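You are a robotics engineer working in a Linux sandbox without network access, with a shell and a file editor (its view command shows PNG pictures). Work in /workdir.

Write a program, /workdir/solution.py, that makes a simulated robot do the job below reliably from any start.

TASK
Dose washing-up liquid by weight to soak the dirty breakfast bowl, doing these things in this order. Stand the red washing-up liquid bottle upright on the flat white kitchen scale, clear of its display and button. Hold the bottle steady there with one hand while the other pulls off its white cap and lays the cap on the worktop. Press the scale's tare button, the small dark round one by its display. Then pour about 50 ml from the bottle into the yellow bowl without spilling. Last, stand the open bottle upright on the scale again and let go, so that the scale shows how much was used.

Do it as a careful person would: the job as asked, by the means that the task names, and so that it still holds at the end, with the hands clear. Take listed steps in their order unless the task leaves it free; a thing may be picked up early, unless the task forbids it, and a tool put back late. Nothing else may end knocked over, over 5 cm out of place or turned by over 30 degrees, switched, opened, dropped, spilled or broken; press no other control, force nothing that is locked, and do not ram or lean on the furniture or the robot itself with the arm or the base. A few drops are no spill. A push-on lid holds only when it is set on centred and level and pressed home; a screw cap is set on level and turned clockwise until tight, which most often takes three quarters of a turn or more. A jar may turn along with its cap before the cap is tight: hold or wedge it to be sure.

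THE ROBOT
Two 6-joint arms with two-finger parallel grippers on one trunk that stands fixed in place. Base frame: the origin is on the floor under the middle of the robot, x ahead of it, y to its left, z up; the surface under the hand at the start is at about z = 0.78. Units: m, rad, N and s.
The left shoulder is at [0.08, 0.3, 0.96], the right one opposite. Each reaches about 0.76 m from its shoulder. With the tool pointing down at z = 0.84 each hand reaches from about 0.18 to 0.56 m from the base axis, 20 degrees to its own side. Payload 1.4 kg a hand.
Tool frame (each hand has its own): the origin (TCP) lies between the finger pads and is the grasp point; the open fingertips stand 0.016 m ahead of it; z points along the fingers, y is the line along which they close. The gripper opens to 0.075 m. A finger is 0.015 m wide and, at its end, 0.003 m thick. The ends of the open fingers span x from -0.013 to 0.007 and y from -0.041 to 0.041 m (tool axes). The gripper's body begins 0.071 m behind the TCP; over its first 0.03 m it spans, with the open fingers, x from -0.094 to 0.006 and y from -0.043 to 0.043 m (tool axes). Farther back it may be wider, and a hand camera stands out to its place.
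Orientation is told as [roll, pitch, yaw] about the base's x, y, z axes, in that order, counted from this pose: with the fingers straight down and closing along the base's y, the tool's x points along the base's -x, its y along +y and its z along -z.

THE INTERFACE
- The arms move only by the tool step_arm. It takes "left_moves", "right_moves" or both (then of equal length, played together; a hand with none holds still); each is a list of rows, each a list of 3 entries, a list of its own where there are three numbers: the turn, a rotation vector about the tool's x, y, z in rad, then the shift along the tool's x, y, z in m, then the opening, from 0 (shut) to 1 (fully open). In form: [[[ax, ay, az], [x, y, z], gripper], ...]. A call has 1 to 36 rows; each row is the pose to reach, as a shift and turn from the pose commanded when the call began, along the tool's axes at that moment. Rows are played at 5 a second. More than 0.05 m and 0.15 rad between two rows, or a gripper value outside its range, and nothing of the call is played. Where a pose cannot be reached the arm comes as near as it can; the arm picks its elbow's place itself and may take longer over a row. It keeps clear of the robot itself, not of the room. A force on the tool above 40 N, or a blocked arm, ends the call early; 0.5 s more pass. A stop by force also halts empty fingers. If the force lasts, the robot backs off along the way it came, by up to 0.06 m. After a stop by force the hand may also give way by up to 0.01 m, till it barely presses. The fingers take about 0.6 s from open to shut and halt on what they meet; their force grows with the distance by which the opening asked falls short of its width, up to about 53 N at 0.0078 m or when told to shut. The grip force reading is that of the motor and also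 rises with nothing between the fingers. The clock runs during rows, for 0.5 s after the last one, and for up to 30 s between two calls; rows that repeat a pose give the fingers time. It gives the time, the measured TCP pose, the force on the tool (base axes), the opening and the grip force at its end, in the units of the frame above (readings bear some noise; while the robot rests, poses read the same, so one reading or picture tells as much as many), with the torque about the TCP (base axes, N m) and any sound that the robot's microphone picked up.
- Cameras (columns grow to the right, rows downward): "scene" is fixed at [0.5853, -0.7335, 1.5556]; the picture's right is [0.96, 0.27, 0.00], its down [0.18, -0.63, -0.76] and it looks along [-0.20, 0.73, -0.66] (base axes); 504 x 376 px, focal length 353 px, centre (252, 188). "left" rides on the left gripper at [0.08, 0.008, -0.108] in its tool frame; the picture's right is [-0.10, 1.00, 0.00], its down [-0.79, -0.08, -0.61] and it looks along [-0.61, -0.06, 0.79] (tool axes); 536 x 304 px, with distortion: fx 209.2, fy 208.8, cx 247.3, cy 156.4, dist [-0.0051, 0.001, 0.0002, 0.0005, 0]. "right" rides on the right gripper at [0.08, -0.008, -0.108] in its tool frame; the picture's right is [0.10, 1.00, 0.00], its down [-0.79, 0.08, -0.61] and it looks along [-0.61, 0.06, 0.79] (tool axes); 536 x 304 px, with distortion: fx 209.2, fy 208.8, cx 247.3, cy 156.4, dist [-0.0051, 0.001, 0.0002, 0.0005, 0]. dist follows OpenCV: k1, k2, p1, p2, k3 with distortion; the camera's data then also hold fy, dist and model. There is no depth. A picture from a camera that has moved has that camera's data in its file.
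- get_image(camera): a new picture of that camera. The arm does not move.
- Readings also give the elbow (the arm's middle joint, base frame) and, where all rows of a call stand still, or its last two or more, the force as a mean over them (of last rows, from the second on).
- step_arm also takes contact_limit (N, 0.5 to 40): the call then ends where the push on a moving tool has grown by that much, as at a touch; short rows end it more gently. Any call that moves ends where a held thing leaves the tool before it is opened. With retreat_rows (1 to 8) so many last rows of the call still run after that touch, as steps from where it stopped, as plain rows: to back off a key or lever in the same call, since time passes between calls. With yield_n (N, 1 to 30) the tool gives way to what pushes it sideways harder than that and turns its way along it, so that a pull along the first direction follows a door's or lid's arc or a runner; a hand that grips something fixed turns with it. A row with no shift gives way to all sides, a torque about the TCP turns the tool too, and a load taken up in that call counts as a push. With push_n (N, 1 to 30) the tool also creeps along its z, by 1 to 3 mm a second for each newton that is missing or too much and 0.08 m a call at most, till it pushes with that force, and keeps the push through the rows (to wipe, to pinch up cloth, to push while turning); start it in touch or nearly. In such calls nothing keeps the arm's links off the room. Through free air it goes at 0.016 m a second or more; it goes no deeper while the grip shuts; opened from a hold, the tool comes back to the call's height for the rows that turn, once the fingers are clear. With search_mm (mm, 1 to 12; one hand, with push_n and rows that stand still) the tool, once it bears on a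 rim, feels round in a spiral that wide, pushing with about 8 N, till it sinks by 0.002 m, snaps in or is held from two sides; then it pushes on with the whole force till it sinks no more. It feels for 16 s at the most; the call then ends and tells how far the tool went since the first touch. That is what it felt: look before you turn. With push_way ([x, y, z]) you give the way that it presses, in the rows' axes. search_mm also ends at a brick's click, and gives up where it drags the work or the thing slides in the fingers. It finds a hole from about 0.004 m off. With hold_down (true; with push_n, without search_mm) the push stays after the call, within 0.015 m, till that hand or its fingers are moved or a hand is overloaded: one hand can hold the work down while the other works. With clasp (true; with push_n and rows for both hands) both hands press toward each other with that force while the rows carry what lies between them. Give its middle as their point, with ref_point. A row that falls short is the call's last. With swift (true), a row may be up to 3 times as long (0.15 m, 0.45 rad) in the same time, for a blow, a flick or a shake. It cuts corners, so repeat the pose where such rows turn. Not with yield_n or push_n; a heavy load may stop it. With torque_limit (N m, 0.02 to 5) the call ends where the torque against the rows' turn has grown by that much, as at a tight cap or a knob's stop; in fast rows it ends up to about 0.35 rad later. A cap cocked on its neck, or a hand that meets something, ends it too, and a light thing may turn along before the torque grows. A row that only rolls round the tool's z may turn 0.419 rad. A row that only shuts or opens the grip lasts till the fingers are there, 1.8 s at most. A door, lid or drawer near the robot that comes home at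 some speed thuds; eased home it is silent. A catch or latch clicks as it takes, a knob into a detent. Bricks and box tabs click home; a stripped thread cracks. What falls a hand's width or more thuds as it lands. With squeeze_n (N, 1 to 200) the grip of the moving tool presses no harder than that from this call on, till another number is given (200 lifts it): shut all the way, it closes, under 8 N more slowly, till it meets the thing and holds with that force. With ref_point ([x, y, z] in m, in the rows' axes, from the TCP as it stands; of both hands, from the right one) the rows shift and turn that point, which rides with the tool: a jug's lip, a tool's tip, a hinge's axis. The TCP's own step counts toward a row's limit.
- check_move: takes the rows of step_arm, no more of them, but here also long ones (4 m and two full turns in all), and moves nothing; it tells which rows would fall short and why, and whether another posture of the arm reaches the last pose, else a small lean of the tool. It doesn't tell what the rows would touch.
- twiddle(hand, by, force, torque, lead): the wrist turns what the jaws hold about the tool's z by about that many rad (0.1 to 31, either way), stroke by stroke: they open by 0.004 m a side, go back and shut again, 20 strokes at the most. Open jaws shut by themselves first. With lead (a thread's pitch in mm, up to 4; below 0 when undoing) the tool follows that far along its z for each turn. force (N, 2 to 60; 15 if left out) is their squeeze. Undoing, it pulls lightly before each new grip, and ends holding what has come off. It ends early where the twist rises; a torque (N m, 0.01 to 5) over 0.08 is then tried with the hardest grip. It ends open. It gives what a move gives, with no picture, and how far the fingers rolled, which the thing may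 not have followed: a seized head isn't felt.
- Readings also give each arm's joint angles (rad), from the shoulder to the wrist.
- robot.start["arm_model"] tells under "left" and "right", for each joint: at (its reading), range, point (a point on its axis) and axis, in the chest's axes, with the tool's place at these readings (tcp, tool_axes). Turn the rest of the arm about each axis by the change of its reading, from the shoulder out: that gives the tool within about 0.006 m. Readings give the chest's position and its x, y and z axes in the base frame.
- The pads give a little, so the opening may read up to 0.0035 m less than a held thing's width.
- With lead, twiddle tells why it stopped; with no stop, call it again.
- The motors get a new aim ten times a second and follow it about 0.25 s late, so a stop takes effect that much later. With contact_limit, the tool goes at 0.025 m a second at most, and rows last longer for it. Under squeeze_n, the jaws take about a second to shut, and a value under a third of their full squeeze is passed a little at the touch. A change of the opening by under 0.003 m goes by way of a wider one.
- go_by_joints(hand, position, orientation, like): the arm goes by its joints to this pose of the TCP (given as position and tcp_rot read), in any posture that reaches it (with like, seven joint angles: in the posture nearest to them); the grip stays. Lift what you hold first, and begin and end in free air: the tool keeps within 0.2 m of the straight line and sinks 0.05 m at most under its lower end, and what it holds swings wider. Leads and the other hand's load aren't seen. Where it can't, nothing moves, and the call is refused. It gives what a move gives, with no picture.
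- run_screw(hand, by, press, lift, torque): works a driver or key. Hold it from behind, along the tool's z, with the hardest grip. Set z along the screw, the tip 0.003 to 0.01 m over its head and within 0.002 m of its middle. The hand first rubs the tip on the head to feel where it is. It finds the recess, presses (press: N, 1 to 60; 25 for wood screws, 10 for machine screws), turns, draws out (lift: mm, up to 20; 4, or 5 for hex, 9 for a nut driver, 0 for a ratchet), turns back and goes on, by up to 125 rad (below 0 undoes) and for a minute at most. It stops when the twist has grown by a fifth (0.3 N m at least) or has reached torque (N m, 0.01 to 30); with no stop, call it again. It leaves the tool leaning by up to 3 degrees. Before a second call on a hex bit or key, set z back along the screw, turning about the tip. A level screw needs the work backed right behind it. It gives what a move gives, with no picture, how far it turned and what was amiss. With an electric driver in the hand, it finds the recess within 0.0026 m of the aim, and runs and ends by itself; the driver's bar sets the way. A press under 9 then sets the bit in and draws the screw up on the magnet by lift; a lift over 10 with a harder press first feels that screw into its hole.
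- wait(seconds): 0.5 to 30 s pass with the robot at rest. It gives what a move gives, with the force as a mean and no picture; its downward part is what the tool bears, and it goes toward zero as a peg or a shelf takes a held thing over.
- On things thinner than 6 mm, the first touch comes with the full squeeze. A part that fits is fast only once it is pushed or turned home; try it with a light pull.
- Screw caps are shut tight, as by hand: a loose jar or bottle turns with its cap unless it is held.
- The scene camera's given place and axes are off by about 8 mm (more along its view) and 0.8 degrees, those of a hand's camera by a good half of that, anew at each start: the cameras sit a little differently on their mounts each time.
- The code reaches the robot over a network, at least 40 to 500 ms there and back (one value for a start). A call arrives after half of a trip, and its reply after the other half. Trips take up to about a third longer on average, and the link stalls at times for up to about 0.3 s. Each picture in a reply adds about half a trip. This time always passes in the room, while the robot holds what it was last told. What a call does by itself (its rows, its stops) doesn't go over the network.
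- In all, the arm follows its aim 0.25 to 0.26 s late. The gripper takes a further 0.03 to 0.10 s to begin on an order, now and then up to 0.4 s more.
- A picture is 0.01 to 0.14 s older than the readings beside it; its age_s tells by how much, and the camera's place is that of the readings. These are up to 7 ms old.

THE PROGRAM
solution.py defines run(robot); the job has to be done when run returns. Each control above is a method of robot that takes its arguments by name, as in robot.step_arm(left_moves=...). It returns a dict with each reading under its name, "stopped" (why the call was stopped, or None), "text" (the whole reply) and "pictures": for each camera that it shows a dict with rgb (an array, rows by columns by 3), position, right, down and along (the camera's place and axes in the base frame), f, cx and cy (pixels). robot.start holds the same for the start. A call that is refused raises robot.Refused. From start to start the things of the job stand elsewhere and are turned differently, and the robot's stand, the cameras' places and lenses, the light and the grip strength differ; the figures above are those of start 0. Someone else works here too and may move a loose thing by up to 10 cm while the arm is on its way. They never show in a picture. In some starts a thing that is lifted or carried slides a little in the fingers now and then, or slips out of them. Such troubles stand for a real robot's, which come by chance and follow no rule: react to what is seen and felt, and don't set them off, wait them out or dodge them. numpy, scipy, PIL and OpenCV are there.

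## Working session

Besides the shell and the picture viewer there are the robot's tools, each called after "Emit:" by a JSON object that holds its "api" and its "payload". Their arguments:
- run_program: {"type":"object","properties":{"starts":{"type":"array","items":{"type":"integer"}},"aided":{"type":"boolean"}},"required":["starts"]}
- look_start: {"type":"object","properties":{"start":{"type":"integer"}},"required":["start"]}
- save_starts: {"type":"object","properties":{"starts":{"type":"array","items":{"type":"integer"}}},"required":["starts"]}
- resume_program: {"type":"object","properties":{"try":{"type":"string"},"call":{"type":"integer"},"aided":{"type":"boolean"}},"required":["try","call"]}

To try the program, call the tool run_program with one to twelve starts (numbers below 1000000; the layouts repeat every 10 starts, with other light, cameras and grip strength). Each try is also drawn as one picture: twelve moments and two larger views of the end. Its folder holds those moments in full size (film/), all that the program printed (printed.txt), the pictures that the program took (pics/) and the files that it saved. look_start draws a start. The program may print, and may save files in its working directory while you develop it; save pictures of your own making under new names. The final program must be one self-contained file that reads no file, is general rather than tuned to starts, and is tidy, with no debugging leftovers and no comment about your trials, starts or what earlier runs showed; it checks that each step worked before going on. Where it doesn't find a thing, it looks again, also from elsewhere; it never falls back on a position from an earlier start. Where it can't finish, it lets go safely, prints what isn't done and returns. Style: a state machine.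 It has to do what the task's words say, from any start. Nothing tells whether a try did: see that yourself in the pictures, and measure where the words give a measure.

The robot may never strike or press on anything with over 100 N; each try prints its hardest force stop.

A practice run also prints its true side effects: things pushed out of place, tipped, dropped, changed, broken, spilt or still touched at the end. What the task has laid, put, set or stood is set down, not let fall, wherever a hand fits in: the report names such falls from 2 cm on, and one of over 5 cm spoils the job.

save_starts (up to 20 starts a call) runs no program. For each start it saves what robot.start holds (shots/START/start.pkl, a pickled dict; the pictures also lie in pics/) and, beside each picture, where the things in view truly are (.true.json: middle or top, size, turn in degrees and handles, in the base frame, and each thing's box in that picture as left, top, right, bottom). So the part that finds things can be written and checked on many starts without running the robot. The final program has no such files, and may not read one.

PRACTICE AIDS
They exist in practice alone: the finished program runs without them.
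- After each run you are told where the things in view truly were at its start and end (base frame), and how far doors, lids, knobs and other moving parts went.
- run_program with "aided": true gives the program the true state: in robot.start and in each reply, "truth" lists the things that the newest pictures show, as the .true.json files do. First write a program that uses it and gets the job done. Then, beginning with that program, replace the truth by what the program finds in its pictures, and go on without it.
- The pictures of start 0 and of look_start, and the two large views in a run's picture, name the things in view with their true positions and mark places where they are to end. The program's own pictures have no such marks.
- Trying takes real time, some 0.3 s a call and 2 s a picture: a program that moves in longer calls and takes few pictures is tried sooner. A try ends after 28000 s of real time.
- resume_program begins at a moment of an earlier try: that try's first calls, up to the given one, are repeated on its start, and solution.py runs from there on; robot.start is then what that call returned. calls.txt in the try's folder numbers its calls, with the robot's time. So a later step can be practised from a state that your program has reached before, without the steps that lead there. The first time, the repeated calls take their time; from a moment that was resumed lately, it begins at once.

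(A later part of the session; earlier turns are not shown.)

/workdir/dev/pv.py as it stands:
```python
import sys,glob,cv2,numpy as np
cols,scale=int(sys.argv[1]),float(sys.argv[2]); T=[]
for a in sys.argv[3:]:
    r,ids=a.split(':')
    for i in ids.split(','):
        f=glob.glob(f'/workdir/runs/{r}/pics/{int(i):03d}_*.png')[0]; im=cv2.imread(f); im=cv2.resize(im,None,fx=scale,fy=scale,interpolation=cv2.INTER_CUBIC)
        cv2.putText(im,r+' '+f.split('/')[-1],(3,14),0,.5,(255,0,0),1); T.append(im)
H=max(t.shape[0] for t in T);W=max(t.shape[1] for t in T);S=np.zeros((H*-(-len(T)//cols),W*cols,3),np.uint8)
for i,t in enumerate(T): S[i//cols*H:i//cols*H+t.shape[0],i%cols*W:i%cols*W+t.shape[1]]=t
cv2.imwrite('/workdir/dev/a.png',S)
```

Emit:
{"api": "run_program", "payload": {"starts": [731200,48211,905532,267783,13574,650095,382416,819937,574028,99169,440451,208847], "aided": false}}

```text
start 731200: the program ran to its end; ended at 301 s after 200 calls; force stops 0; side effects: none; picture: runs/030_start731200/film.png
truly, at the start (base frame, m): washing-up liquid bottle middle [0.498, 0.271, 0.885], turned -137.0 degrees; kitchen scale pan top [0.64, -0.022, 0.798], turned 0.0 degrees; kitchen scale tare button middle [0.695, -0.126, 0.799], slid to -0.0 (shut 0.0, open 0.002); breakfast bowl middle [0.514, -0.326, 0.814], turned -119.0 degrees; washing-up liquid cap middle [0.498, 0.271, 0.985], turned -137.0 degrees; apple middle [0.68, -0.32, 0.813], turned -90.0 degrees; kitchen scale middle [0.64, -0.04, 0.789], turned 0.0 degrees; top pan unit pan drawer middle [0.679, -0.47, 0.668], slid to 0.0 (shut 0.0, open 0.595); lid middle [0.695, -0.56, 0.839], turned -90.0 degrees; food box middle [0.695, -0.56, 0.81], turned -90.0 degrees;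 tea bag middle [0.72, 0.295, 0.791]; saucer middle [0.72, 0.295, 0.79], turned -90.0 degrees; plastic cup middle [0.69, 0.48, 0.83], turned -90.0 degrees; rice cooker heat dial middle [0.783, -0.5, 0.832], turned to 210.0 degrees (shut 210.0, open 0.0); teaspoon middle [0.7, 0.405, 0.787], turned 6.0 degrees
truly, at the end (base frame, m): washing-up liquid bottle middle [0.644, -0.019, 0.903], turned -157.0 degrees; kitchen scale pan top [0.64, -0.022, 0.798], turned 0.0 degrees; kitchen scale tare button middle [0.695, -0.126, 0.799], slid to -0.0 (shut 0.0, open 0.002); breakfast bowl middle [0.514, -0.326, 0.814], turned -119.0 degrees; washing-up liquid cap middle [0.476, -0.055, 0.789], turned -155.0 degrees
truly, parts that move: kitchen scale tare button slides from 0 (shut) to 2 (open) mm: -0 at the start, -0 to 1.9 on the way, -0 at the end; top pan unit pan drawer slides from 0 (shut) to 595 (open) mm: 0 at the start, 0 to 0 on the way, 0 at the end; rice cooker heat dial turns from 210 (shut) to 0 (open) degrees: 210 at the start, 210 to 210 on the way, 210 at the end; syrup pump slides from 0 (shut) to 14 (open) mm: -0 at the start, -0 to -0 on the way, -0 at the end; top cutlery unit drawer slides from 0 (shut) to 595 (open) mm: 0 at the start, 0 to 0 on the way, 0 at the end; dial turns from 0 (shut) to 355 (open) degrees: 0 at the start, 0 to 0 on the way, 0 at the end
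Done: the scale shows that 47 g were used.

start 48211: the program ran to its end; ended at 382 s after 255 calls; force stops 0; side effects: none; picture: runs/030_start48211/film.png
truly, at the start (base frame, m): washing-up liquid bottle middle [0.398, 0.266, 0.885], turned 131.0 degrees; kitchen scale pan top [0.54, -0.022, 0.798], turned 0.0 degrees; kitchen scale tare button middle [0.595, -0.126, 0.799], slid to -0.0 (shut 0.0, open 0.002); breakfast bowl middle [0.335, -0.252, 0.814], turned -2.0 degrees; washing-up liquid cap middle [0.398, 0.266, 0.985], turned 131.0 degrees; tea bag middle [0.62, 0.295, 0.791]; saucer middle [0.62, 0.295, 0.79], turned -90.0 degrees; teaspoon middle [0.6, 0.405, 0.787], turned 6.0 degrees; apple middle [0.58, -0.32, 0.813], turned -90.0 degrees; plastic cup middle [0.59, 0.48, 0.83], turned -90.0 degrees; chocolate syrup bottle middle [0.715, 0.47, 0.86], turned 0.0 degrees; teapot middle [0.805, 0.31, 0.839], turned -65.0 degrees; kitchen scale middle [0.54, -0.04, 0.789], turned 0.0 degrees; teapot lid middle [0.807, 0.307, 0.909], turned -65.0 degrees; lid middle [0.595, -0.56, 0.839], turned -90.0 degrees; food box middle [0.595, -0.56, 0.81], turned -90.0 degrees
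truly, at the end (base frame, m): washing-up liquid bottle middle [0.552, -0.025, 0.903], turned 108.0 degrees; kitchen scale pan top [0.54, -0.022, 0.798], turned 0.0 degrees; kitchen scale tare button middle [0.595, -0.126, 0.799], slid to -0.0 (shut 0.0, open 0.002); breakfast bowl middle [0.335, -0.252, 0.814], turned -2.0 degrees; washing-up liquid cap middle [0.389, -0.044, 0.789], turned 83.0 degrees
truly, parts that move: kitchen scale tare button slides from 0 (shut) to 2 (open) mm: -0 at the start, -0 to 0.7 on the way, -0 at the end; rice cooker heat dial turns from 210 (shut) to 0 (open) degrees: 210 at the start, 210 to 210 on the way, 210 at the end; dial turns from 0 (shut) to 355 (open) degrees: 0 at the start, 0 to 0 on the way, 0 at the end; syrup pump slides from 0 (shut) to 14 (open) mm: -0 at the start, -0 to -0 on the way, -0 at the end
Setback in lift: the load has slid down in the fingers
Setback in lift: stopped in row 9 (right hand): the held thing left the tool; the commanded pose is now the measured one
Done: the scale shows that 53 g were used.

start 905532: the program ran to its end; ended at 315 s after 206 calls; force stops 0; side effects: none; picture: runs/030_start905532/film.png
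truly, at the start (base frame, m): washing-up liquid bottle middle [0.436, 0.319, 0.885], turned 62.0 degrees; kitchen scale pan top [0.59, 0.028, 0.798], turned 0.0 degrees; breakfast bowl middle [0.487, -0.276, 0.814], turned 77.0 degrees; apple middle [0.63, -0.27, 0.813], turned -90.0 degrees; washing-up liquid cap middle [0.436, 0.319, 0.985], turned 62.0 degrees; lid middle [0.645, -0.51, 0.839], turned -90.0 degrees; food box middle [0.645, -0.51, 0.81], turned -90.0 degrees; rice cooker heat dial middle [0.733, -0.45, 0.832], turned to 210.0 degrees (shut 210.0, open 0.0); plastic cup middle [0.64, 0.53, 0.83], turned -90.0 degrees; kitchen scale middle [0.59, 0.01, 0.789], turned 0.0 degrees; mug middle [0.65, 0.69, 0.827], turned -100.0 degrees; top cutlery unit drawer middle [0.629, 0.583, 0.668], slid to 0.0 (shut 0.0, open 0.595); teaspoon middle [0.65, 0.455, 0.787], turned 6.0 degrees
truly, at the end (base frame, m): washing-up liquid bottle middle [0.597, 0.034, 0.903], turned 50.0 degrees; kitchen scale pan top [0.59, 0.028, 0.798], turned 0.0 degrees; kitchen scale tare button middle [0.645, -0.076, 0.799], slid to -0.0 (shut 0.0, open 0.002); breakfast bowl middle [0.487, -0.276, 0.814], turned 77.0 degrees; washing-up liquid cap middle [0.425, 0.002, 0.789], turned 14.0 degrees
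truly, parts that move: rice cooker heat dial turns from 210 (shut) to 0 (open) degrees: 210 at the start, 210 to 210 on the way, 210 at the end; top cutlery unit drawer slides from 0 (shut) to 595 (open) mm: 0 at the start, 0 to 0 on the way, 0 at the end; top pan unit pan drawer slides from 0 (shut) to 595 (open) mm: 0 at the start, 0 to 0 on the way, 0 at the end; syrup pump slides from 0 (shut) to 14 (open) mm: -0 at the start, -0 to -0 on the way, -0 at the end; dial turns from 0 (shut) to 355 (open) degrees: 0 at the start, 0 to 0 on the way, 0 at the end; crockery cupboard door turns from 0 (shut) to 90 (open) degrees: 0 at the start, 0 to 0 on the way, 0 at the end; kitchen scale tare button slides from 0 (shut) to 2 (open) mm: -0 at the start, -0 to 1.3 on the way, -0 at the end
Done: the scale shows that 52 g were used.

start 267783: the program ran to its end; ended at 380 s after 232 calls; force stops 0; side effects: none; picture: runs/030_start267783/film.png
truly, at the start (base frame, m): washing-up liquid bottle middle [0.45, 0.284, 0.885], turned -15.0 degrees; kitchen scale pan top [0.54, 0.028, 0.798], turned 0.0 degrees; kitchen scale tare button middle [0.595, -0.076, 0.799], slid to -0.0 (shut 0.0, open 0.002); breakfast bowl middle [0.424, -0.259, 0.814], turned -176.0 degrees; washing-up liquid cap middle [0.45, 0.284, 0.985], turned -15.0 degrees; apple middle [0.58, -0.27, 0.813], turned -90.0 degrees; lid middle [0.595, -0.51, 0.839], turned -90.0 degrees; food box middle [0.595, -0.51, 0.81], turned -90.0 degrees; tea bag middle [0.62, 0.345, 0.791]; saucer middle [0.62, 0.345, 0.79], turned -90.0 degrees; kitchen scale middle [0.54, 0.01, 0.789], turned 0.0 degrees; teaspoon middle [0.6, 0.455, 0.787], turned 6.0 degrees; plastic cup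 middle [0.59, 0.53, 0.83], turned -90.0 degrees; rice cooker middle [0.813, -0.45, 0.875], turned -90.0 degrees
truly, at the end (base frame, m): washing-up liquid bottle middle [0.546, 0.033, 0.903], turned -20.0 degrees; kitchen scale pan top [0.54, 0.028, 0.798], turned 0.0 degrees; kitchen scale tare button middle [0.595, -0.076, 0.799], slid to -0.0 (shut 0.0, open 0.002); breakfast bowl middle [0.424, -0.259, 0.814], turned -176.0 degrees; washing-up liquid cap middle [0.383, 0.001, 0.789], turned -61.0 degrees
truly, parts that move: kitchen scale tare button slides from 0 (shut) to 2 (open) mm: -0 at the start, -0 to 1.4 on the way, -0 at the end; syrup pump slides from 0 (shut) to 14 (open) mm: -0 at the start, -0 to -0 on the way, -0 at the end; dial turns from 0 (shut) to 355 (open) degrees: 0 at the start, 0 to 0 on the way, 0 at the end; rice cooker heat dial turns from 210 (shut) to 0 (open) degrees: 210 at the start, 210 to 210 on the way, 210 at the end
Setback in place: the bottle has slid down in the fingers
Done: the scale shows that 51 g were used.

start 13574: the program ran to its end; ended at 354 s after 203 calls; force stops 0; side effects: none; picture: runs/030_start13574/film.png
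truly, at the start (base frame, m): washing-up liquid bottle middle [0.476, 0.284, 0.885], turned -67.0 degrees; kitchen scale pan top [0.64, 0.028, 0.798], turned 0.0 degrees; kitchen scale tare button middle [0.695, -0.076, 0.799], slid to -0.0 (shut 0.0, open 0.002); breakfast bowl middle [0.436, -0.183, 0.814], turned 100.0 degrees; washing-up liquid cap middle [0.476, 0.284, 0.985], turned -67.0 degrees; apple middle [0.68, -0.27, 0.813], turned -90.0 degrees; lid middle [0.695, -0.51, 0.839], turned -90.0 degrees; food box middle [0.695, -0.51, 0.81], turned -90.0 degrees; top pan unit pan drawer middle [0.679, -0.42, 0.668], slid to 0.0 (shut 0.0, open 0.595); kitchen scale middle [0.64, 0.01, 0.789], turned 0.0 degrees; rice cooker heat dial middle [0.783, -0.45, 0.832], turned to 210.0 degrees (shut 210.0, open 0.0); tea bag middle [0.72, 0.345, 0.791]; saucer middle [0.72, 0.345, 0.79], turned -90.0 degrees
truly, at the end (base frame, m): washing-up liquid bottle middle [0.645, 0.029, 0.903], turned -75.0 degrees; kitchen scale pan top [0.64, 0.028, 0.798], turned 0.0 degrees; kitchen scale tare button middle [0.695, -0.076, 0.799], slid to -0.0 (shut 0.0, open 0.002); breakfast bowl middle [0.436, -0.183, 0.814], turned 100.0 degrees; washing-up liquid cap middle [0.482, 0.007, 0.789], turned -63.0 degrees
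truly, parts that move: kitchen scale tare button slides from 0 (shut) to 2 (open) mm: -0 at the start, -0 to 1.1 on the way, -0 at the end; top pan unit pan drawer slides from 0 (shut) to 595 (open) mm: 0 at the start, 0 to 0 on the way, 0 at the end; rice cooker heat dial turns from 210 (shut) to 0 (open) degrees: 210 at the start, 210 to 210 on the way, 210 at the end; syrup pump slides from 0 (shut) to 14 (open) mm: -0 at the start, -0 to -0 on the way, -0 at the end; top cutlery unit drawer slides from 0 (shut) to 595 (open) mm: 0 at the start, 0 to 0 on the way, 0 at the end; dial turns from 0 (shut) to 355 (open) degrees: 0 at the start, 0 to 0 on the way, 0 at the end; crockery cupboard door turns from 0 (shut) to 90 (open) degrees: 0 at the start, 0 to 0 on the way, 0 at the end
Done: the scale shows that 48 g were used.

start 650095: the program ran to its end; ended at 409 s after 250 calls; force stops 0; side effects: none; picture: runs/030_start650095/film.png
truly, at the start (base frame, m): washing-up liquid bottle middle [0.485, 0.211, 0.885], turned -136.0 degrees; kitchen scale pan top [0.64, -0.022, 0.798], turned 0.0 degrees; kitchen scale tare button middle [0.695, -0.126, 0.799], slid to -0.0 (shut 0.0, open 0.002); breakfast bowl middle [0.54, -0.287, 0.814], turned -84.0 degrees; washing-up liquid cap middle [0.485, 0.211, 0.985], turned -136.0 degrees; apple middle [0.68, -0.32, 0.813], turned -90.0 degrees; kitchen scale middle [0.64, -0.04, 0.789], turned 0.0 degrees; top pan unit pan drawer middle [0.679, -0.47, 0.668], slid to 0.0 (shut 0.0, open 0.595); lid middle [0.695, -0.56, 0.839], turned -90.0 degrees; food box middle [0.695, -0.56, 0.81], turned -90.0 degrees; tea bag middle [0.72, 0.295, 0.791]; saucer middle [0.72, 0.295, 0.79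], turned -90.0 degrees; plastic cup middle [0.69, 0.48, 0.83], turned -90.0 degrees; rice cooker heat dial middle [0.783, -0.5, 0.832], turned to 210.0 degrees (shut 210.0, open 0.0); teaspoon middle [0.7, 0.405, 0.787], turned 6.0 degrees
truly, at the end (base frame, m): washing-up liquid bottle middle [0.644, -0.024, 0.903], turned -139.0 degrees; kitchen scale pan top [0.64, -0.022, 0.798], turned 0.0 degrees; kitchen scale tare button middle [0.695, -0.126, 0.799], slid to -0.0 (shut 0.0, open 0.002); breakfast bowl middle [0.54, -0.287, 0.814], turned -84.0 degrees; washing-up liquid cap middle [0.483, -0.028, 0.789], turned -178.0 degrees
truly, parts that move: kitchen scale tare button slides from 0 (shut) to 2 (open) mm: -0 at the start, -0 to 0.9 on the way, -0 at the end; top pan unit pan drawer slides from 0 (shut) to 595 (open) mm: 0 at the start, 0 to 0 on the way, 0 at the end; rice cooker heat dial turns from 210 (shut) to 0 (open) degrees: 210 at the start, 210 to 210 on the way, 210 at the end; top cutlery unit drawer slides from 0 (shut) to 595 (open) mm: 0 at the start, 0 to 0 on the way, 0 at the end; syrup pump slides from 0 (shut) to 14 (open) mm: -0 at the start, -0 to -0 on the way, -0 at the end; dial turns from 0 (shut) to 355 (open) degrees: 0 at the start, 0 to 0 on the way, 0 at the end
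Setback in uncap: the cap did not come off
Done: the scale shows that 51 g were used.

start 382416: the program ran to its end; ended at 320 s after 204 calls; force stops 0; side effects: none; picture: runs/030_start382416/film.png
truly, at the start (base frame, m): washing-up liquid bottle middle [0.471, 0.287, 0.885], turned 136.0 degrees; kitchen scale pan top [0.54, 0.028, 0.798], turned 0.0 degrees; kitchen scale tare button middle [0.595, -0.076, 0.799], slid to -0.0 (shut 0.0, open 0.002); breakfast bowl middle [0.448, -0.214, 0.814], turned -6.0 degrees; washing-up liquid cap middle [0.471, 0.287, 0.985], turned 136.0 degrees; apple middle [0.58, -0.27, 0.813], turned -90.0 degrees; lid middle [0.595, -0.51, 0.839], turned -90.0 degrees; food box middle [0.595, -0.51, 0.81], turned -90.0 degrees; rice cooker heat dial middle [0.683, -0.45, 0.832], turned to 210.0 degrees (shut 210.0, open 0.0); saucer middle [0.62, 0.345, 0.79], turned -90.0 degrees; kitchen scale middle [0.54, 0.01, 0.789], turned 0.0 degrees; plastic cup middle [0.59, 0.53, 0.83], turned -90.0 degrees; rice cooker middle [0.813, -0.45, 0.875], turned -90.0 degrees
truly, at the end (base frame, m): washing-up liquid bottle middle [0.542, 0.035, 0.903], turned 119.0 degrees; kitchen scale pan top [0.54, 0.028, 0.798], turned 0.0 degrees; kitchen scale tare button middle [0.595, -0.076, 0.799], slid to -0.0 (shut 0.0, open 0.002); breakfast bowl middle [0.448, -0.214, 0.814], turned -6.0 degrees; washing-up liquid cap middle [0.388, 0.014, 0.789], turned 94.0 degrees
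truly, parts that move: kitchen scale tare button slides from 0 (shut) to 2 (open) mm: -0 at the start, -0 to 1.5 on the way, -0 at the end; rice cooker heat dial turns from 210 (shut) to 0 (open) degrees: 210 at the start, 210 to 210 on the way, 210 at the end; syrup pump slides from 0 (shut) to 14 (open) mm: -0 at the start, -0 to -0 on the way, -0 at the end; dial turns from 0 (shut) to 355 (open) degrees: 0 at the start, 0 to 0 on the way, 0 at the end
Done: the scale shows that 51 g were used.

start 819937: the program ran to its end; ended at 342 s after 202 calls; force stops 0; side effects: none; picture: runs/030_start819937/film.png
truly, at the start (base frame, m): washing-up liquid bottle middle [0.403, 0.222, 0.885], turned 36.0 degrees; kitchen scale pan top [0.59, 0.028, 0.798], turned 0.0 degrees; kitchen scale tare button middle [0.645, -0.076, 0.799], slid to -0.0 (shut 0.0, open 0.002); breakfast bowl middle [0.482, -0.293, 0.814], turned -103.0 degrees; washing-up liquid cap middle [0.403, 0.222, 0.985], turned 36.0 degrees; tea bag middle [0.67, 0.345, 0.791]; saucer middle [0.67, 0.345, 0.79], turned -90.0 degrees; apple middle [0.63, -0.27, 0.813], turned -90.0 degrees; teaspoon middle [0.65, 0.455, 0.787], turned 6.0 degrees; plastic cup middle [0.64, 0.53, 0.83], turned -90.0 degrees; kitchen scale middle [0.59, 0.01, 0.789], turned 0.0 degrees; lid middle [0.645, -0.51, 0.839], turned -90.0 degrees; food box middle [0.645, -0.51, 0.81], turned -90.0 degrees; syrup pump middle [0.751, 0.52, 0.967], slid to -0.0 (shut 0.0, open 0.014); chocolate syrup bottle middle [0.765, 0.52, 0.86], turned 0.0 degrees; measuring jug middle [0.83, 0.15, 0.852], turned -60.0 degrees
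truly, at the end (base frame, m): washing-up liquid bottle middle [0.596, 0.031, 0.903], turned 50.0 degrees; kitchen scale pan top [0.59, 0.028, 0.798], turned 0.0 degrees; kitchen scale tare button middle [0.645, -0.076, 0.799], slid to -0.0 (shut 0.0, open 0.002); breakfast bowl middle [0.482, -0.293, 0.814], turned -103.0 degrees; washing-up liquid cap middle [0.423, 0.013, 0.789], turned 17.0 degrees
truly, parts that move: kitchen scale tare button slides from 0 (shut) to 2 (open) mm: -0 at the start, -0 to 1.4 on the way, -0 at the end; syrup pump slides from 0 (shut) to 14 (open) mm: -0 at the start, -0 to -0 on the way, -0 at the end; rice cooker heat dial turns from 210 (shut) to 0 (open) degrees: 210 at the start, 210 to 210 on the way, 210 at the end; top pan unit pan drawer slides from 0 (shut) to 595 (open) mm: 0 at the start, 0 to 0 on the way, 0 at the end; dial turns from 0 (shut) to 355 (open) degrees: 0 at the start, 0 to 0 on the way, 0 at the end
Done: the scale shows that 53 g were used.

start 574028: the program ran to its end; ended at 316 s after 212 calls; force stops 0; side effects: none; picture: runs/030_start574028/film.png
truly, at the start (base frame, m): washing-up liquid bottle middle [0.444, 0.301, 0.885], turned -97.0 degrees; kitchen scale pan top [0.59, 0.078, 0.798], turned 0.0 degrees; kitchen scale tare button middle [0.645, -0.026, 0.799], slid to -0.0 (shut 0.0, open 0.002); breakfast bowl middle [0.436, -0.174, 0.814], turned 144.0 degrees; apple middle [0.63, -0.22, 0.813], turned -90.0 degrees; lid middle [0.645, -0.46, 0.839], turned -90.0 degrees; food box middle [0.645, -0.46, 0.81], turned -90.0 degrees; washing-up liquid cap middle [0.444, 0.301, 0.985], turned -97.0 degrees; rice cooker heat dial middle [0.733, -0.4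, 0.832], turned to 210.0 degrees (shut 210.0, open 0.0); plastic cup middle [0.64, 0.58, 0.83], turned -90.0 degrees; kitchen scale middle [0.59, 0.06, 0.789], turned 0.0 degrees; teaspoon middle [0.65, 0.505, 0.787], turned 6.0 degrees; mug middle [0.65, 0.74, 0.827], turned -100.0 degrees; top cutlery unit drawer middle [0.629, 0.633, 0.668], slid to 0.0 (shut 0.0, open 0.595)
truly, at the end (base frame, m): washing-up liquid bottle middle [0.597, 0.085, 0.903], turned -99.0 degrees; kitchen scale pan top [0.59, 0.078, 0.798], turned 0.0 degrees; breakfast bowl middle [0.436, -0.174, 0.814], turned 144.0 degrees; washing-up liquid cap middle [0.426, 0.048, 0.789], turned -126.0 degrees
truly, parts that move: kitchen scale tare button slides from 0 (shut) to 2 (open) mm: -0 at the start, -0 to 1.7 on the way, -0 at the end; rice cooker heat dial turns from 210 (shut) to 0 (open) degrees: 210 at the start, 210 to 210 on the way, 210 at the end; top cutlery unit drawer slides from 0 (shut) to 595 (open) mm: 0 at the start, 0 to 0 on the way, 0 at the end; top pan unit pan drawer slides from 0 (shut) to 595 (open) mm: 0 at the start, 0 to 0 on the way, 0 at the end; syrup pump slides from 0 (shut) to 14 (open) mm: -0 at the start, -0 to -0 on the way, -0 at the end; dial turns from 0 (shut) to 355 (open) degrees: 0 at the start, 0 to 0 on the way, 0 at the end; crockery cupboard door turns from 0 (shut) to 90 (open) degrees: 0 at the start, 0 to 0 on the way, 0 at the end
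Done: the scale shows that 53 g were used.

start 99169: the program ran to its end; ended at 336 s after 250 calls; force stops 0; side effects: none; picture: runs/030_start99169/film.png
truly, at the start (base frame, m): washing-up liquid bottle middle [0.558, 0.229, 0.885], turned 62.0 degrees; kitchen scale pan top [0.64, -0.022, 0.798], turned 0.0 degrees; kitchen scale tare button middle [0.695, -0.126, 0.799], slid to -0.0 (shut 0.0, open 0.002); breakfast bowl middle [0.488, -0.33, 0.814], turned -16.0 degrees; washing-up liquid cap middle [0.558, 0.229, 0.985], turned 62.0 degrees; apple middle [0.68, -0.32, 0.813], turned -90.0 degrees; tea bag middle [0.72, 0.295, 0.791]; saucer middle [0.72, 0.295, 0.79], turned -90.0 degrees; plastic cup middle [0.69, 0.48, 0.83], turned -90.0 degrees; teaspoon middle [0.7, 0.405, 0.787], turned 6.0 degrees; kitchen scale middle [0.64, -0.04, 0.789], turned 0.0 degrees; lid middle [0.695, -0.56, 0.839], turned -90.0 degrees; food box middle [0.695, -0.56, 0.81], turned -90.0 degrees; rice cooker heat dial middle [0.783, -0.5, 0.832], turned to 210.0 degrees (shut 210.0, open 0.0); syrup pump middle [0.801, 0.47, 0.967], slid to -0.0 (shut 0.0, open 0.014)
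truly, at the end (base frame, m): washing-up liquid bottle middle [0.658, -0.028, 0.903], turned 39.0 degrees; kitchen scale pan top [0.64, -0.026, 0.798], turned 1.0 degrees; kitchen scale tare button middle [0.697, -0.129, 0.799], slid to -0.0 (shut 0.0, open 0.002); breakfast bowl middle [0.488, -0.33, 0.814], turned -16.0 degrees; washing-up liquid cap middle [0.481, -0.049, 0.789], turned 38.0 degrees
truly, parts that move: kitchen scale tare button slides from 0 (shut) to 2 (open) mm: -0 at the start, -0 to 1.9 on the way, -0 at the end; rice cooker heat dial turns from 210 (shut) to 0 (open) degrees: 210 at the start, 210 to 210 on the way, 210 at the end; syrup pump slides from 0 (shut) to 14 (open) mm: -0 at the start, -0 to -0 on the way, -0 at the end; top pan unit pan drawer slides from 0 (shut) to 595 (open) mm: 0 at the start, 0 to 0 on the way, 0 at the end; top cutlery unit drawer slides from 0 (shut) to 595 (open) mm: 0 at the start, 0 to 0 on the way, 0 at the end; dial turns from 0 (shut) to 355 (open) degrees: 0 at the start, 0 to 0 on the way, 0 at the end; crockery cupboard door turns from 0 (shut) to 90 (open) degrees: 0 at the start, 0 to 0 on the way, 0 at the end
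Setback in place: the load has slid down in the fingers
Done: the scale shows that 45 g were used.

start 440451: the program ran to its end; ended at 300 s after 203 calls; force stops 0; side effects: none; picture: runs/030_start440451/film.png
truly, at the start (base frame, m): washing-up liquid bottle middle [0.398, 0.266, 0.885], turned 131.0 degrees; kitchen scale pan top [0.54, -0.022, 0.798], turned 0.0 degrees; breakfast bowl middle [0.335, -0.252, 0.814], turned -2.0 degrees; washing-up liquid cap middle [0.398, 0.266, 0.985], turned 131.0 degrees; tea bag middle [0.62, 0.295, 0.791]; saucer middle [0.62, 0.295, 0.79], turned -90.0 degrees; teaspoon middle [0.6, 0.405, 0.787], turned 6.0 degrees; apple middle [0.58, -0.32, 0.813], turned -90.0 degrees; plastic cup middle [0.59, 0.48, 0.83], turned -90.0 degrees; chocolate syrup bottle middle [0.715, 0.47, 0.86], turned 0.0 degrees; kitchen scale middle [0.54, -0.04, 0.789], turned 0.0 degrees; teapot lid middle [0.807, 0.307, 0.909], turned -65.0 degrees; teapot middle [0.805, 0.31, 0.839], turned -65.0 degrees; lid middle [0.595, -0.56, 0.839], turned -90.0 degrees; food box middle [0.595, -0.56, 0.81], turned -90.0 degrees; measuring jug middle [0.78, 0.1, 0.852], turned -60.0 degrees
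truly, at the end (base frame, m): washing-up liquid bottle middle [0.554, -0.017, 0.903], turned 125.0 degrees; kitchen scale pan top [0.54, -0.022, 0.798], turned 0.0 degrees; kitchen scale tare button middle [0.595, -0.126, 0.799], slid to -0.0 (shut 0.0, open 0.002); breakfast bowl middle [0.335, -0.252, 0.814], turned -2.0 degrees; washing-up liquid cap middle [0.388, -0.039, 0.789], turned 84.0 degrees
truly, parts that move: rice cooker heat dial turns from 210 (shut) to 0 (open) degrees: 210 at the start, 210 to 210 on the way, 210 at the end; dial turns from 0 (shut) to 355 (open) degrees: 0 at the start, 0 to 0 on the way, 0 at the end; kitchen scale tare button slides from 0 (shut) to 2 (open) mm: -0 at the start, -0 to 0.9 on the way, -0 at the end; syrup pump slides from 0 (shut) to 14 (open) mm: -0 at the start, -0 to -0 on the way, -0 at the end
Done: the scale shows that 51 g were used.

start 208847: the program ran to its end; ended at 355 s after 255 calls; force stops 0; side effects: none; picture: runs/030_start208847/film.png
truly, at the start (base frame, m): washing-up liquid bottle middle [0.403, 0.222, 0.885], turned 36.0 degrees; kitchen scale pan top [0.59, 0.028, 0.798], turned 0.0 degrees; kitchen scale tare button middle [0.645, -0.076, 0.799], slid to -0.0 (shut 0.0, open 0.002); breakfast bowl middle [0.482, -0.293, 0.814], turned -103.0 degrees; washing-up liquid cap middle [0.403, 0.222, 0.985], turned 36.0 degrees; tea bag middle [0.67, 0.345, 0.791]; saucer middle [0.67, 0.345, 0.79], turned -90.0 degrees; apple middle [0.63, -0.27, 0.813], turned -90.0 degrees; teaspoon middle [0.65, 0.455, 0.787], turned 6.0 degrees; plastic cup middle [0.64, 0.53, 0.83], turned -90.0 degrees; kitchen scale middle [0.59, 0.01, 0.789], turned 0.0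 degrees; lid middle [0.645, -0.51, 0.839], turned -90.0 degrees; food box middle [0.645, -0.51, 0.81], turned -90.0 degrees; syrup pump middle [0.751, 0.52, 0.967], slid to -0.0 (shut 0.0, open 0.014); chocolate syrup bottle middle [0.765, 0.52, 0.86], turned 0.0 degrees; measuring jug middle [0.83, 0.15, 0.852], turned -60.0 degrees
truly, at the end (base frame, m): washing-up liquid bottle middle [0.592, 0.029, 0.903], turned 44.0 degrees; kitchen scale pan top [0.59, 0.028, 0.798], turned 0.0 degrees; kitchen scale tare button middle [0.645, -0.076, 0.799], slid to -0.0 (shut 0.0, open 0.002); breakfast bowl middle [0.482, -0.293, 0.814], turned -103.0 degrees; washing-up liquid cap middle [0.432, 0.015, 0.789], turned -1.0 degrees
truly, parts that move: kitchen scale tare button slides from 0 (shut) to 2 (open) mm: -0 at the start, -0 to 1.2 on the way, -0 at the end; syrup pump slides from 0 (shut) to 14 (open) mm: -0 at the start, -0 to -0 on the way, -0 at the end; rice cooker heat dial turns from 210 (shut) to 0 (open) degrees: 210 at the start, 210 to 210 on the way, 210 at the end; top pan unit pan drawer slides from 0 (shut) to 595 (open) mm: 0 at the start, 0 to 0 on the way, 0 at the end; dial turns from 0 (shut) to 355 (open) degrees: 0 at the start, 0 to 0 on the way, 0 at the end
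Setback in place: the bottle has slid down in the fingers
Setback in lift: the load has slid down in the fingers
Done: the scale shows that 50 g were used.
```

```bash
cd /workdir && python3 dev/t84.py 030 a.png; for s in 99169 650095 48211; do echo $s; ls runs/030_start$s/pics/*.png | xargs -n1 basename | sed 's/.png//;s/_left/l/;s/_right/r/;s/_scene/s/' | tr '\n' ' '; echo; done; sed -n 60,150p src/f_job.py; sed -n 357,463p src/f_job.py; sed -n 99,180p src/e_arm.py
```

```text
99169
000l 000r 000s 003l 007r 010s 012l 015l 018l 022l 025s 027s 032s 047s 049l 052l 055l 058l 064s 066s 068s 081s 083l 086l 090l 094l 101r 103r 106r 111r 121s 144r 148r 160r 162r 166r 168r 171r 174r 179s 181s 184s 185r 188l 192l 194l 196l 198l 200l 203l 205l 207l 209l 211l 214l 216l 218l 220l 222l 224l 227l 229l 231l 234l 238l 241l 244l 248l 252r 253s 255s 268s 272r 274r 277r 
650095
000l 000r 000s 003l 007r 011s 014l 016l 020l 023l 028s 030s 032s 048s 050l 053l 056l 060l 069r 071r 075r 079r 105s 107l 109l 113l 116l 123r 126r 129r 133r 140s 164r 167r 177r 180r 183r 185r 189r 192r 195s 197s 200s 201r 204l 207l 210l 212l 214l 216l 218l 221l 223l 225l 227l 229l 231l 234l 236l 239l 242l 246l 249l 252l 256l 260r 261s 263s 275s 279r 281r 284r 
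48211
000l 000r 000s 003l 007r 011s 014l 016l 019l 023l 028s 030s 032s 045s 047l 050l 054l 058l 067r 069r 072r 075r 085s 109r 113r 126r 129r 133r 135r 138r 141r 146s 160s 162r 164r 167r 172r 176s 183s 185r 187r 190r 193r 197s 199s 202s 203r 206l 209l 212l 214l 216l 218l 220l 223l 225l 227l 229l 231l 233l 236l 238l 240l 243l 247l 250l 253l 257l 260l 264r 265s 267s 278s 282r 284r 286r 
    def check_scale(self):
        """A hand's camera tells a distant place only roughly, so look at the scale from close by."""
        self.scale = Scale(at_height(self.face_panel().display, SCALE_TOP), self.scale.axes)
        self.park_both()
        return self.next_step()

    def next_step(self):
        if self.tared and not self.pool:
            return self.lift
        if not self.on_pan():
            return self.fetch
        if not self.uncapped:
            return self.steady
        return self.weigh if self.tared else self.tare

    def fetch(self):
        nearer = min(self.arms, key=lambda arm: np.linalg.norm(self.bottle - arm.model.root))
        self.pick_up(nearer, self.bottle[2] + 0.06)
        return self.place

    def place(self):
        self.seek_scale(self.view_hold(np.inf if self.pool else 0.025))
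        arm = self.hold.arm
        self.set_down(self.scale.at(PAN))
        self.park(arm)
        self.placings += 1
        return self.survey if self.placings < PATIENCE else None

    def steady(self):
        self.take_hold(self.left, STEADYING)
        if not self.on_pan():
            raise Setback("the bottle has left the middle of the scale")
        return self.uncap

    def uncap(self):
        """Pull and rock the cap harder and harder, while the holding hand keeps the bottle down on the scale."""
        holding = self.left.pose
        self.left.go(holding, lift=-1.5)
        self.take_hold(self.right, UNCAPPING)
        pulling, heard = self.right.pose, ""
        for pull, rock in ((5, 0), (6, 3), (6, -3), (7, 5), (7, -5), (8, 8), (8, -8)):
            rocked = pulling[0], pulling[1] @ turn([0, 0, rock * DEG])
            with suppress(Blocked):
                heard += play({self.left: self.left.way_through([holding], 2.5 - pull, 0.02),
                               self.right: self.right.way_through([rocked], pull, 0.004 * pull)})
            parted = (self.right.position - pulling[0] - self.left.position + holding[0])[2] > 0.018
            if parted:
                break
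        self.uncapped = parted and ("pop" in heard or self.right.holds(CAP_WIDTH))
        play({self.left: self.left.way_through([holding], -1.5, 0.015),
              self.right: self.right.way_through([(pulling[0] + 0.05 * parted * UP, pulling[1])], 0, 0.015)})
        if not self.uncapped:
            raise Setback("the cap did not come off")
        self.right.back_off(0.1)
        return self.lay_cap

    def lay_cap(self):
        arm = self.right
        self.check_grip(arm, CAP_WIDTH, "cap")
        spot, axes = self.place_for_cap()
        arm.travel((spot + 0.1 * UP, axes), self.obstacles(arm))
        arm.slide((spot + 0.025 * UP, axes))
        arm.touch_down(at_height(arm.position, spot[2] - 0.03))
        self.check_grip(arm, CAP_WIDTH, "cap")
        arm.let_go(0.7)
        self.cap_laid = True
        arm.slide((spot + 0.1 * UP, axes))
        return self.release

    def release(self):
        self.left.let_go()
        self.left.back_off()
        self.park_both()
        return self.tare

    def tare(self):
        arm = self.right
        panel, _ = self.view_panel(self.face_panel(), 0.022, 0.012)
        arm.settle(self.panel_pose(panel, 0.012))
        heard = arm.touch_down(self.panel_pose(panel, -0.015)[0], 0.005)
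        touching = arm.pose
        for push in (2, 3, 4.5):
            if "click" not in heard:
                heard = arm.go(touching, lift=-push, stride=0.015)
        arm.go(touching, self.panel_pose(panel, 0.03))
        grams = self.read_scale(panel)
        self.tared = "click" in heard if grams is None else -3 < grams < 10
        if not self.tared:
            raise Setback("the scale does not show zero")
        return self.lift

        self.park(self.right)

    def take_hold(self, arm, style):
        """Come up to the standing bottle, looking at it anew at each stage, and close on its body or its cap."""
        obstacles = self.obstacles(arm, with_bottle=False)
        grasp = Grasp.plan(arm, self.bottle, style, obstacles)
        foot, axis, planned, by_cap = self.bottle, UP, self.bottle, style is UNCAPPING

        def look_again():
            found = find_bottle(arm.look(foot + 0.17 * UP), foot, 0.12, axis, capped=by_cap)
            if found is None or np.linalg.norm((found[0] + 0.12 * found[1] - planned)[:2]) > 0.06:
                raise Setback("the bottle is not where it was")
            return found

        arm.travel(grasp.viewpoint(arm, foot, 0.14, 0.25, obstacles), self.obstacles(arm))
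        arm.grip(style.gap / FULL_GAP)
        foot, axis = look_again()
        arm.slide(grasp.viewpoint(arm, foot, 0.1, 0.16, obstacles), 0.03)
        foot, axis = look_again()
        for back in (0.065, 0.036, 0.036, 0.036):
            aimed = grasp.pose(foot, axis, back)
            arm.settle(aimed, 0.06 * back)
            foot, axis = look_again()
            miss = (grasp.pose(foot, axis, back)[0] - aimed[0]) * [1, 1, 1 if by_cap else 0.4]
            if back < 0.05 and np.linalg.norm(miss) < 0.005:
                break
        else:
            raise Setback("the pictures do not agree on where the bottle is")
        arm.settle(grasp.pose(foot, axis), stride=0.01)
        arm.grip(0.0)
        if not arm.holds(style.width):
            raise Setback(f"the {arm.side} hand missed its grip")
        self.correct(arm)
        return grasp

    def correct(self, arm):
        """A hand has met the bottle.  Unless the bottle was moved, that tells how far the fixed camera errs."""
        error = at_height(arm.position - self.bottle, 0)
        unmoved = np.linalg.norm(error) < 0.02
        if not unmoved:
            shift = bottle_shift(self.scene(arm.position), self.bottle, UP, capped=not self.uncapped)
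            unmoved = shift is not None and np.linalg.norm(shift) < 0.013
        self.bottle = self.bottle + error
        if unmoved:
            self.scene_error, self.bowl = self.scene_error + error, self.bowl + error
            self.scale = Scale(self.scale.display + error, self.scale.axes)

    def pick_up(self, arm, height):
        grasp = self.take_hold(arm, CARRYING)
        self.hold = Hold(arm, grasp, self.bottle)
        self.view_hold()
        arm.load = BOTTLE_WEIGHT_N
        position, axes = arm.pose
        arm.slide((position + (height - self.bottle[2]) * UP, axes), 0.012)

    @staticmethod
    def check_grip(arm, width=BOTTLE_WIDTH, thing="bottle"):
        if not arm.holds(width):
            raise Setback(f"the {thing} has slipped from the fingers")

    def view_hold(self, leeway=0.025):
        """Feel and see how far the bottle has slid down in the fingers; return the picture, with the bottle hidden."""
        hold, view = self.hold, self.scene(self.hold.arm.position)
        shift = bottle_shift(view, *hold.bottle(), capped=not self.uncapped)
        sag = None if shift is None else shift[0]
        if hold.sag is None:
            hold.sag = sag or 0.0
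        elif sag is not None and sag - hold.sag > 0.017:
            hold.seen_height = min(hold.height + sag - hold.sag, 0.158)
        if hold.height > CARRYING.height + leeway or hold.arm.gap < 0.02:
            raise Setback("the bottle has slid down in the fingers")
        view.hide_spheres(bottle_spheres(*hold.bottle()))
        return view

    def carry_over(self, foot):
        """Carry the bottle until it hangs above this place, as upright as the reach allows; return how it is turned."""
        hold, arm = self.hold, self.hold.arm
        obstacles = self.obstacles(arm, with_bottle=False)
        start, (position, axes) = hold.bottle()[0], arm.pose
        above = at_height(foot, max(SCALE_TOP + 0.04, start[2]))

        def option(offset, lean):
            yaw = arm.model.bearing(foot) + arm.inward * offset
            turned = turn([0, 0, yaw]) @ turn([0, -lean, 0])
            poses = [hold.pose(place, turned)
                     for place in (above + 0.01 * heading(yaw), foot, foot - 0.085 * heading(yaw))]
            return arm.strain(poses, FULL_GAP, obstacles, foot[2]) + abs(offset - 15 * DEG) + 10 * lean, turned

        turned = easiest([option(offset * DEG, lean * DEG)
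                          for offset in range(-60, 61, 5) for lean in (0, 3, 6, 9, 12)], "set the bottle down")
        if above[2] > start[2] + 0.01:
            arm.slide((position + (above[2] - start[2]) * UP, axes))
        arm.slide(hold.pose(above, turned))
        return turned

    def set_down(self, foot):
        """Bring the bottle to a place, lower it until it stands, let go and draw back."""
        hold, arm = self.hold, self.hold.arm
        if np.linalg.norm(hold.bottle()[0] - foot) > 0.035:
            turned = self.carry_over(foot)
            self.view_hold(np.inf)
            arm.settle(hold.pose(foot + 0.025 * UP, turned), 0.004)
        arm.touch_down(at_height(arm.position, foot[2] + CARRYING.height - 0.03) + hold.excess)
        arm.let_go()
        self.hold = None
        self.bottle = at_height(arm.position, foot[2])
        arm.back_off()
    def go(self, *poses, lift=0.0, stride=0.04):
        return self.follow(self.way_through(poses, self.load + lift, stride))

    def slide(self, pose, stride=0.02):
        """Go to a pose in a straight line, as far as that lies within reach."""
        *line, _ = between(self.pose, pose, stride, 0.08)
        return self.go(*[step for step in line if self.model.solve(*step) is not None], pose)

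    def settle(self, pose, tolerance=0.002, stride=0.015):
        """Go straight to a nearby pose, correcting for sag and friction until the readings agree."""
        for _ in range(3):
            position, axes = self.pose
            goal = self.commanded[0] + pose[0] - position, self.commanded[1] @ axes.T @ pose[1]
            self.follow(self.way_through(between(self.commanded, goal, stride), 0))
            if np.linalg.norm(self.position - pose[0]) < tolerance:
                break

    def travel(self, pose, obstacles):
        """Go to a distant pose with an unloaded arm, over the obstacles where the direct way is not clear."""
        start, goal = self.angles(self.pose), self.angles(pose)
        raised, high = np.array([0, -0.3, 0, 0, 0, 0]), self.angles(self.lookout())

        def clearance(q):
            return self.clearance(q, self.gap, obstacles, SCALE_TOP)

        routes = ([goal], [goal + raised / 2, goal], [start + raised, goal], [goal + raised, goal],
                  [start + raised, goal + raised, goal], [high, goal], [start + raised, high, goal + raised, goal])
        enough = min(0.05, clearance(start) - 0.005, clearance(goal) - 0.005)
        room = [min(enough, *(clearance(q) for leg in zip([start, *route], route) for q in np.linspace(*leg, 12)))
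                for route in routes]
        if max(room) < min(enough, 0.01):
            raise Setback(f"the {self.side} arm finds no clear way")
        self.follow(self.joint_way([self.model.preload(q, 0) for q in routes[np.argmax(room)]]))

    def rise(self, height):
        """Go straight up, levelling the fingers only as far as the wrist demands."""
        position, axes = self.commanded
        across = heading(self.model.bearing(position) + np.pi / 2)
        way = []
        for z in np.arange(position[2] + 0.02, height + 0.02, 0.02):
            for lean in (0, 0.03, 0.06, 0.09, 0.12):
                pose = at_height(position, z), turn(-lean * across) @ axes
                if self.model.margin(self.model.solve(*pose)) > 0.05:
                    way.append(pose)
                    axes = pose[1]
                    break
            else:
                break
        self.follow(way)

    def touch_down(self, lowest, step=0.007):
        """Sink in short steps towards a point until the hand stops following, and return what was heard.

        Friction swallows the first steps after a change of direction, so only a later halt counts.
        """
        heard, heights = "", [self.position[2]]
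        while heights[-1] > lowest[2] and len(heights) < 16:
            position, axes = self.commanded
            shift = at_height(np.clip(0.6 * (lowest - self.position), -0.002, 0.002), -step)
            heard += self.follow(self.way_through([(position + shift, axes)], 0, 0.004))
            heights.append(self.position[2])
            under_way = heights[0] - heights[-1] > step or len(heights) > 5
            if under_way and len(heights) > 2 and heights[-3] - heights[-1] < 0.75 * step:
                return heard
        raise Setback(f"the {self.side} hand felt nothing under it")

    def grip(self, opening):
        if opening != self.opening:
            self.opening = opening
            self.follow([self.commanded])

    def let_go(self, opening=1.0):
        """Take the tension out of the arm, so that it stays where it is, and open the fingers."""
        self.load = 0.0
        self.go(self.pose, stride=0.015)
        self.grip(opening)

    def back_off(self, distance=0.085):
        """Draw the hand back on the level, against the way that the fingers point."""
        position, axes = self.pose
        self.slide((position - distance * unit(at_height(axes[:, 2], 0)) + 0.015 * UP, axes), 0.012)
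```

View /workdir/dev/a.png

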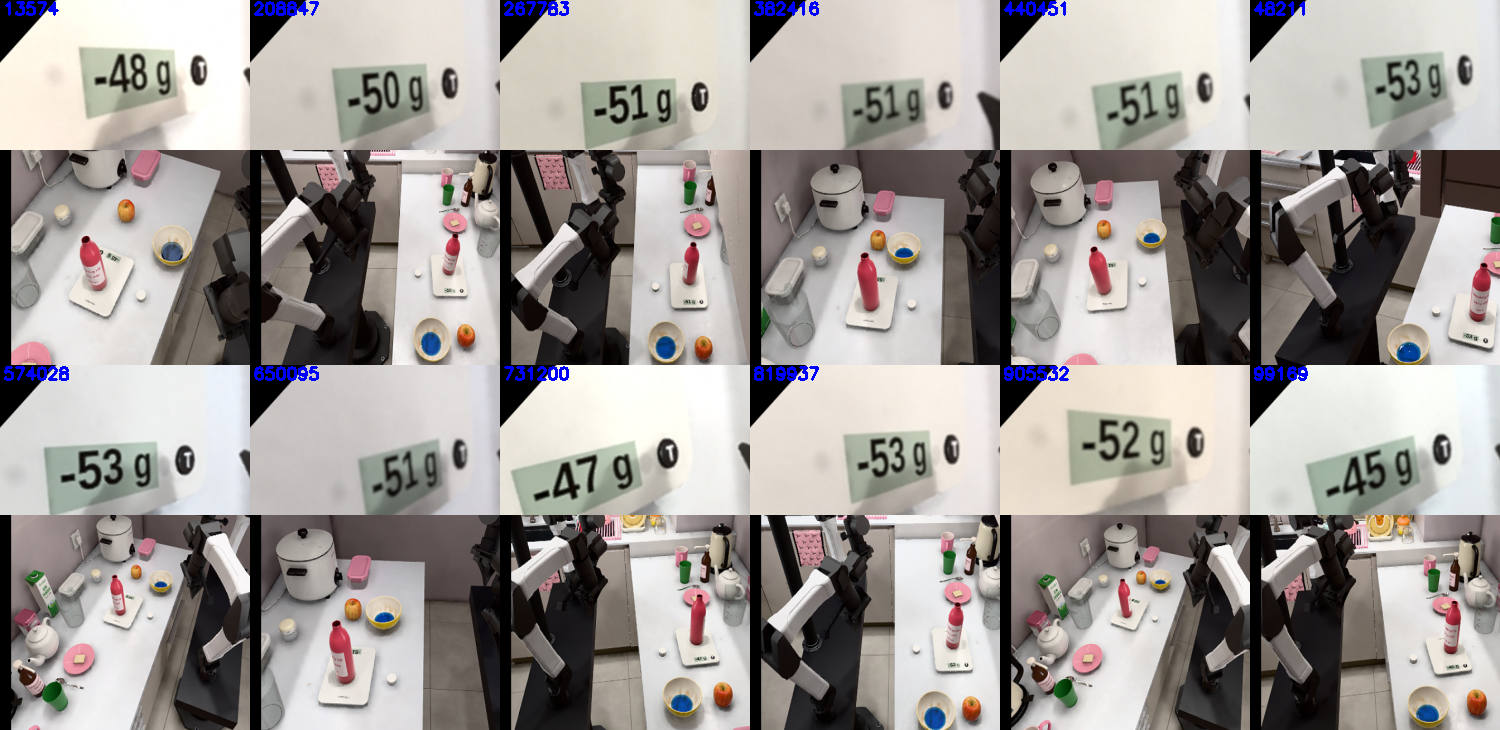

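```bash
cd /workdir && python3 dev/pv.py 4 0.72 030_start99169:25,27,32,47,238,241,244,248 030_start650095:71,75,79,105,126,129,133,140 030_start48211:146,160,176,183; for s in 99169; do sed -n 20,46p runs/030_start$s/calls.txt | tr '\n' ';'; done; echo; sed -n 66,128p runs/030_start650095/calls.txt | tr '\n' ';'; ls runs/030_start650095/film runs/030_start650095
```

```text
20 24.7 s step_arm;21 26.1 s step_arm;22 26.2 s get_image;23 28.3 s step_arm;24 28.4 s get_image;25 32.8 s step_arm;26 34.6 s step_arm;27 38.0 s step_arm;28 38.1 s get_image;29 39.3 s step_arm;30 40.1 s step_arm;31 41.0 s step_arm;32 42.0 s step_arm;33 43.0 s step_arm;34 44.0 s step_arm;35 45.0 s step_arm;36 45.9 s step_arm;37 46.8 s step_arm;38 47.8 s step_arm;39 50.0 s step_arm;40 53.8 s step_arm;41 53.9 s get_image;42 57.4 s step_arm;43 57.5 s get_image;44 59.1 s step_arm;45 59.1 s get_image;46 60.9 s step_arm;
66 98.9 s step_arm;67 99.9 s step_arm;68 100.9 s step_arm;69 102.1 s step_arm;70 103.5 s step_arm;71 104.5 s step_arm;72 105.6 s step_arm;73 106.6 s step_arm;74 107.8 s step_arm;75 109.1 s step_arm;76 110.7 s step_arm;77 112.7 s step_arm;78 113.9 s step_arm;79 115.2 s step_arm;80 117.6 s step_arm;81 118.6 s step_arm;82 119.8 s step_arm;83 122.2 s step_arm;84 126.5 s step_arm;85 130.7 s step_arm;86 131.0 s get_image;87 135.0 s step_arm;88 135.3 s get_image;89 137.3 s step_arm;90 137.6 s get_image;91 139.8 s step_arm;92 140.8 s step_arm;93 141.1 s get_image;94 142.7 s step_arm;95 143.7 s step_arm;96 144.0 s get_image;97 146.1 s step_arm;98 147.7 s step_arm;99 148.8 s step_arm;100 152.1 s step_arm;101 153.3 s step_arm;102 153.6 s get_image;103 157.0 s step_arm;104 157.3 s get_image;105 160.6 s step_arm;106 161.6 s step_arm;107 161.9 s get_image;108 165.0 s step_arm;109 166.0 s step_arm;110 166.3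 s get_image;111 169.9 s step_arm;112 171.6 s step_arm;113 173.0 s step_arm;114 174.2 s step_arm;115 176.8 s step_arm;116 177.1 s get_image;117 180.0 s step_arm;118 181.8 s step_arm;119 183.0 s step_arm;120 184.2 s step_arm;121 185.3 s step_arm;122 186.6 s step_arm;123 187.8 s step_arm;124 189.0 s step_arm;125 190.2 s step_arm;126 191.5 s step_arm;127 192.7 s step_arm;128 194.7 s step_arm;runs/030_start650095:
calls.txt
film
film.png
pics
printed.txt
solution.py

runs/030_start650095/film:
00_0s.png
01_18s.png
02_46s.png
03_65s.png
04_90s.png
05_126s.png
06_157s.png
07_208s.png
08_254s.png
09_295s.png
10_384s.png
11_409s.png
```

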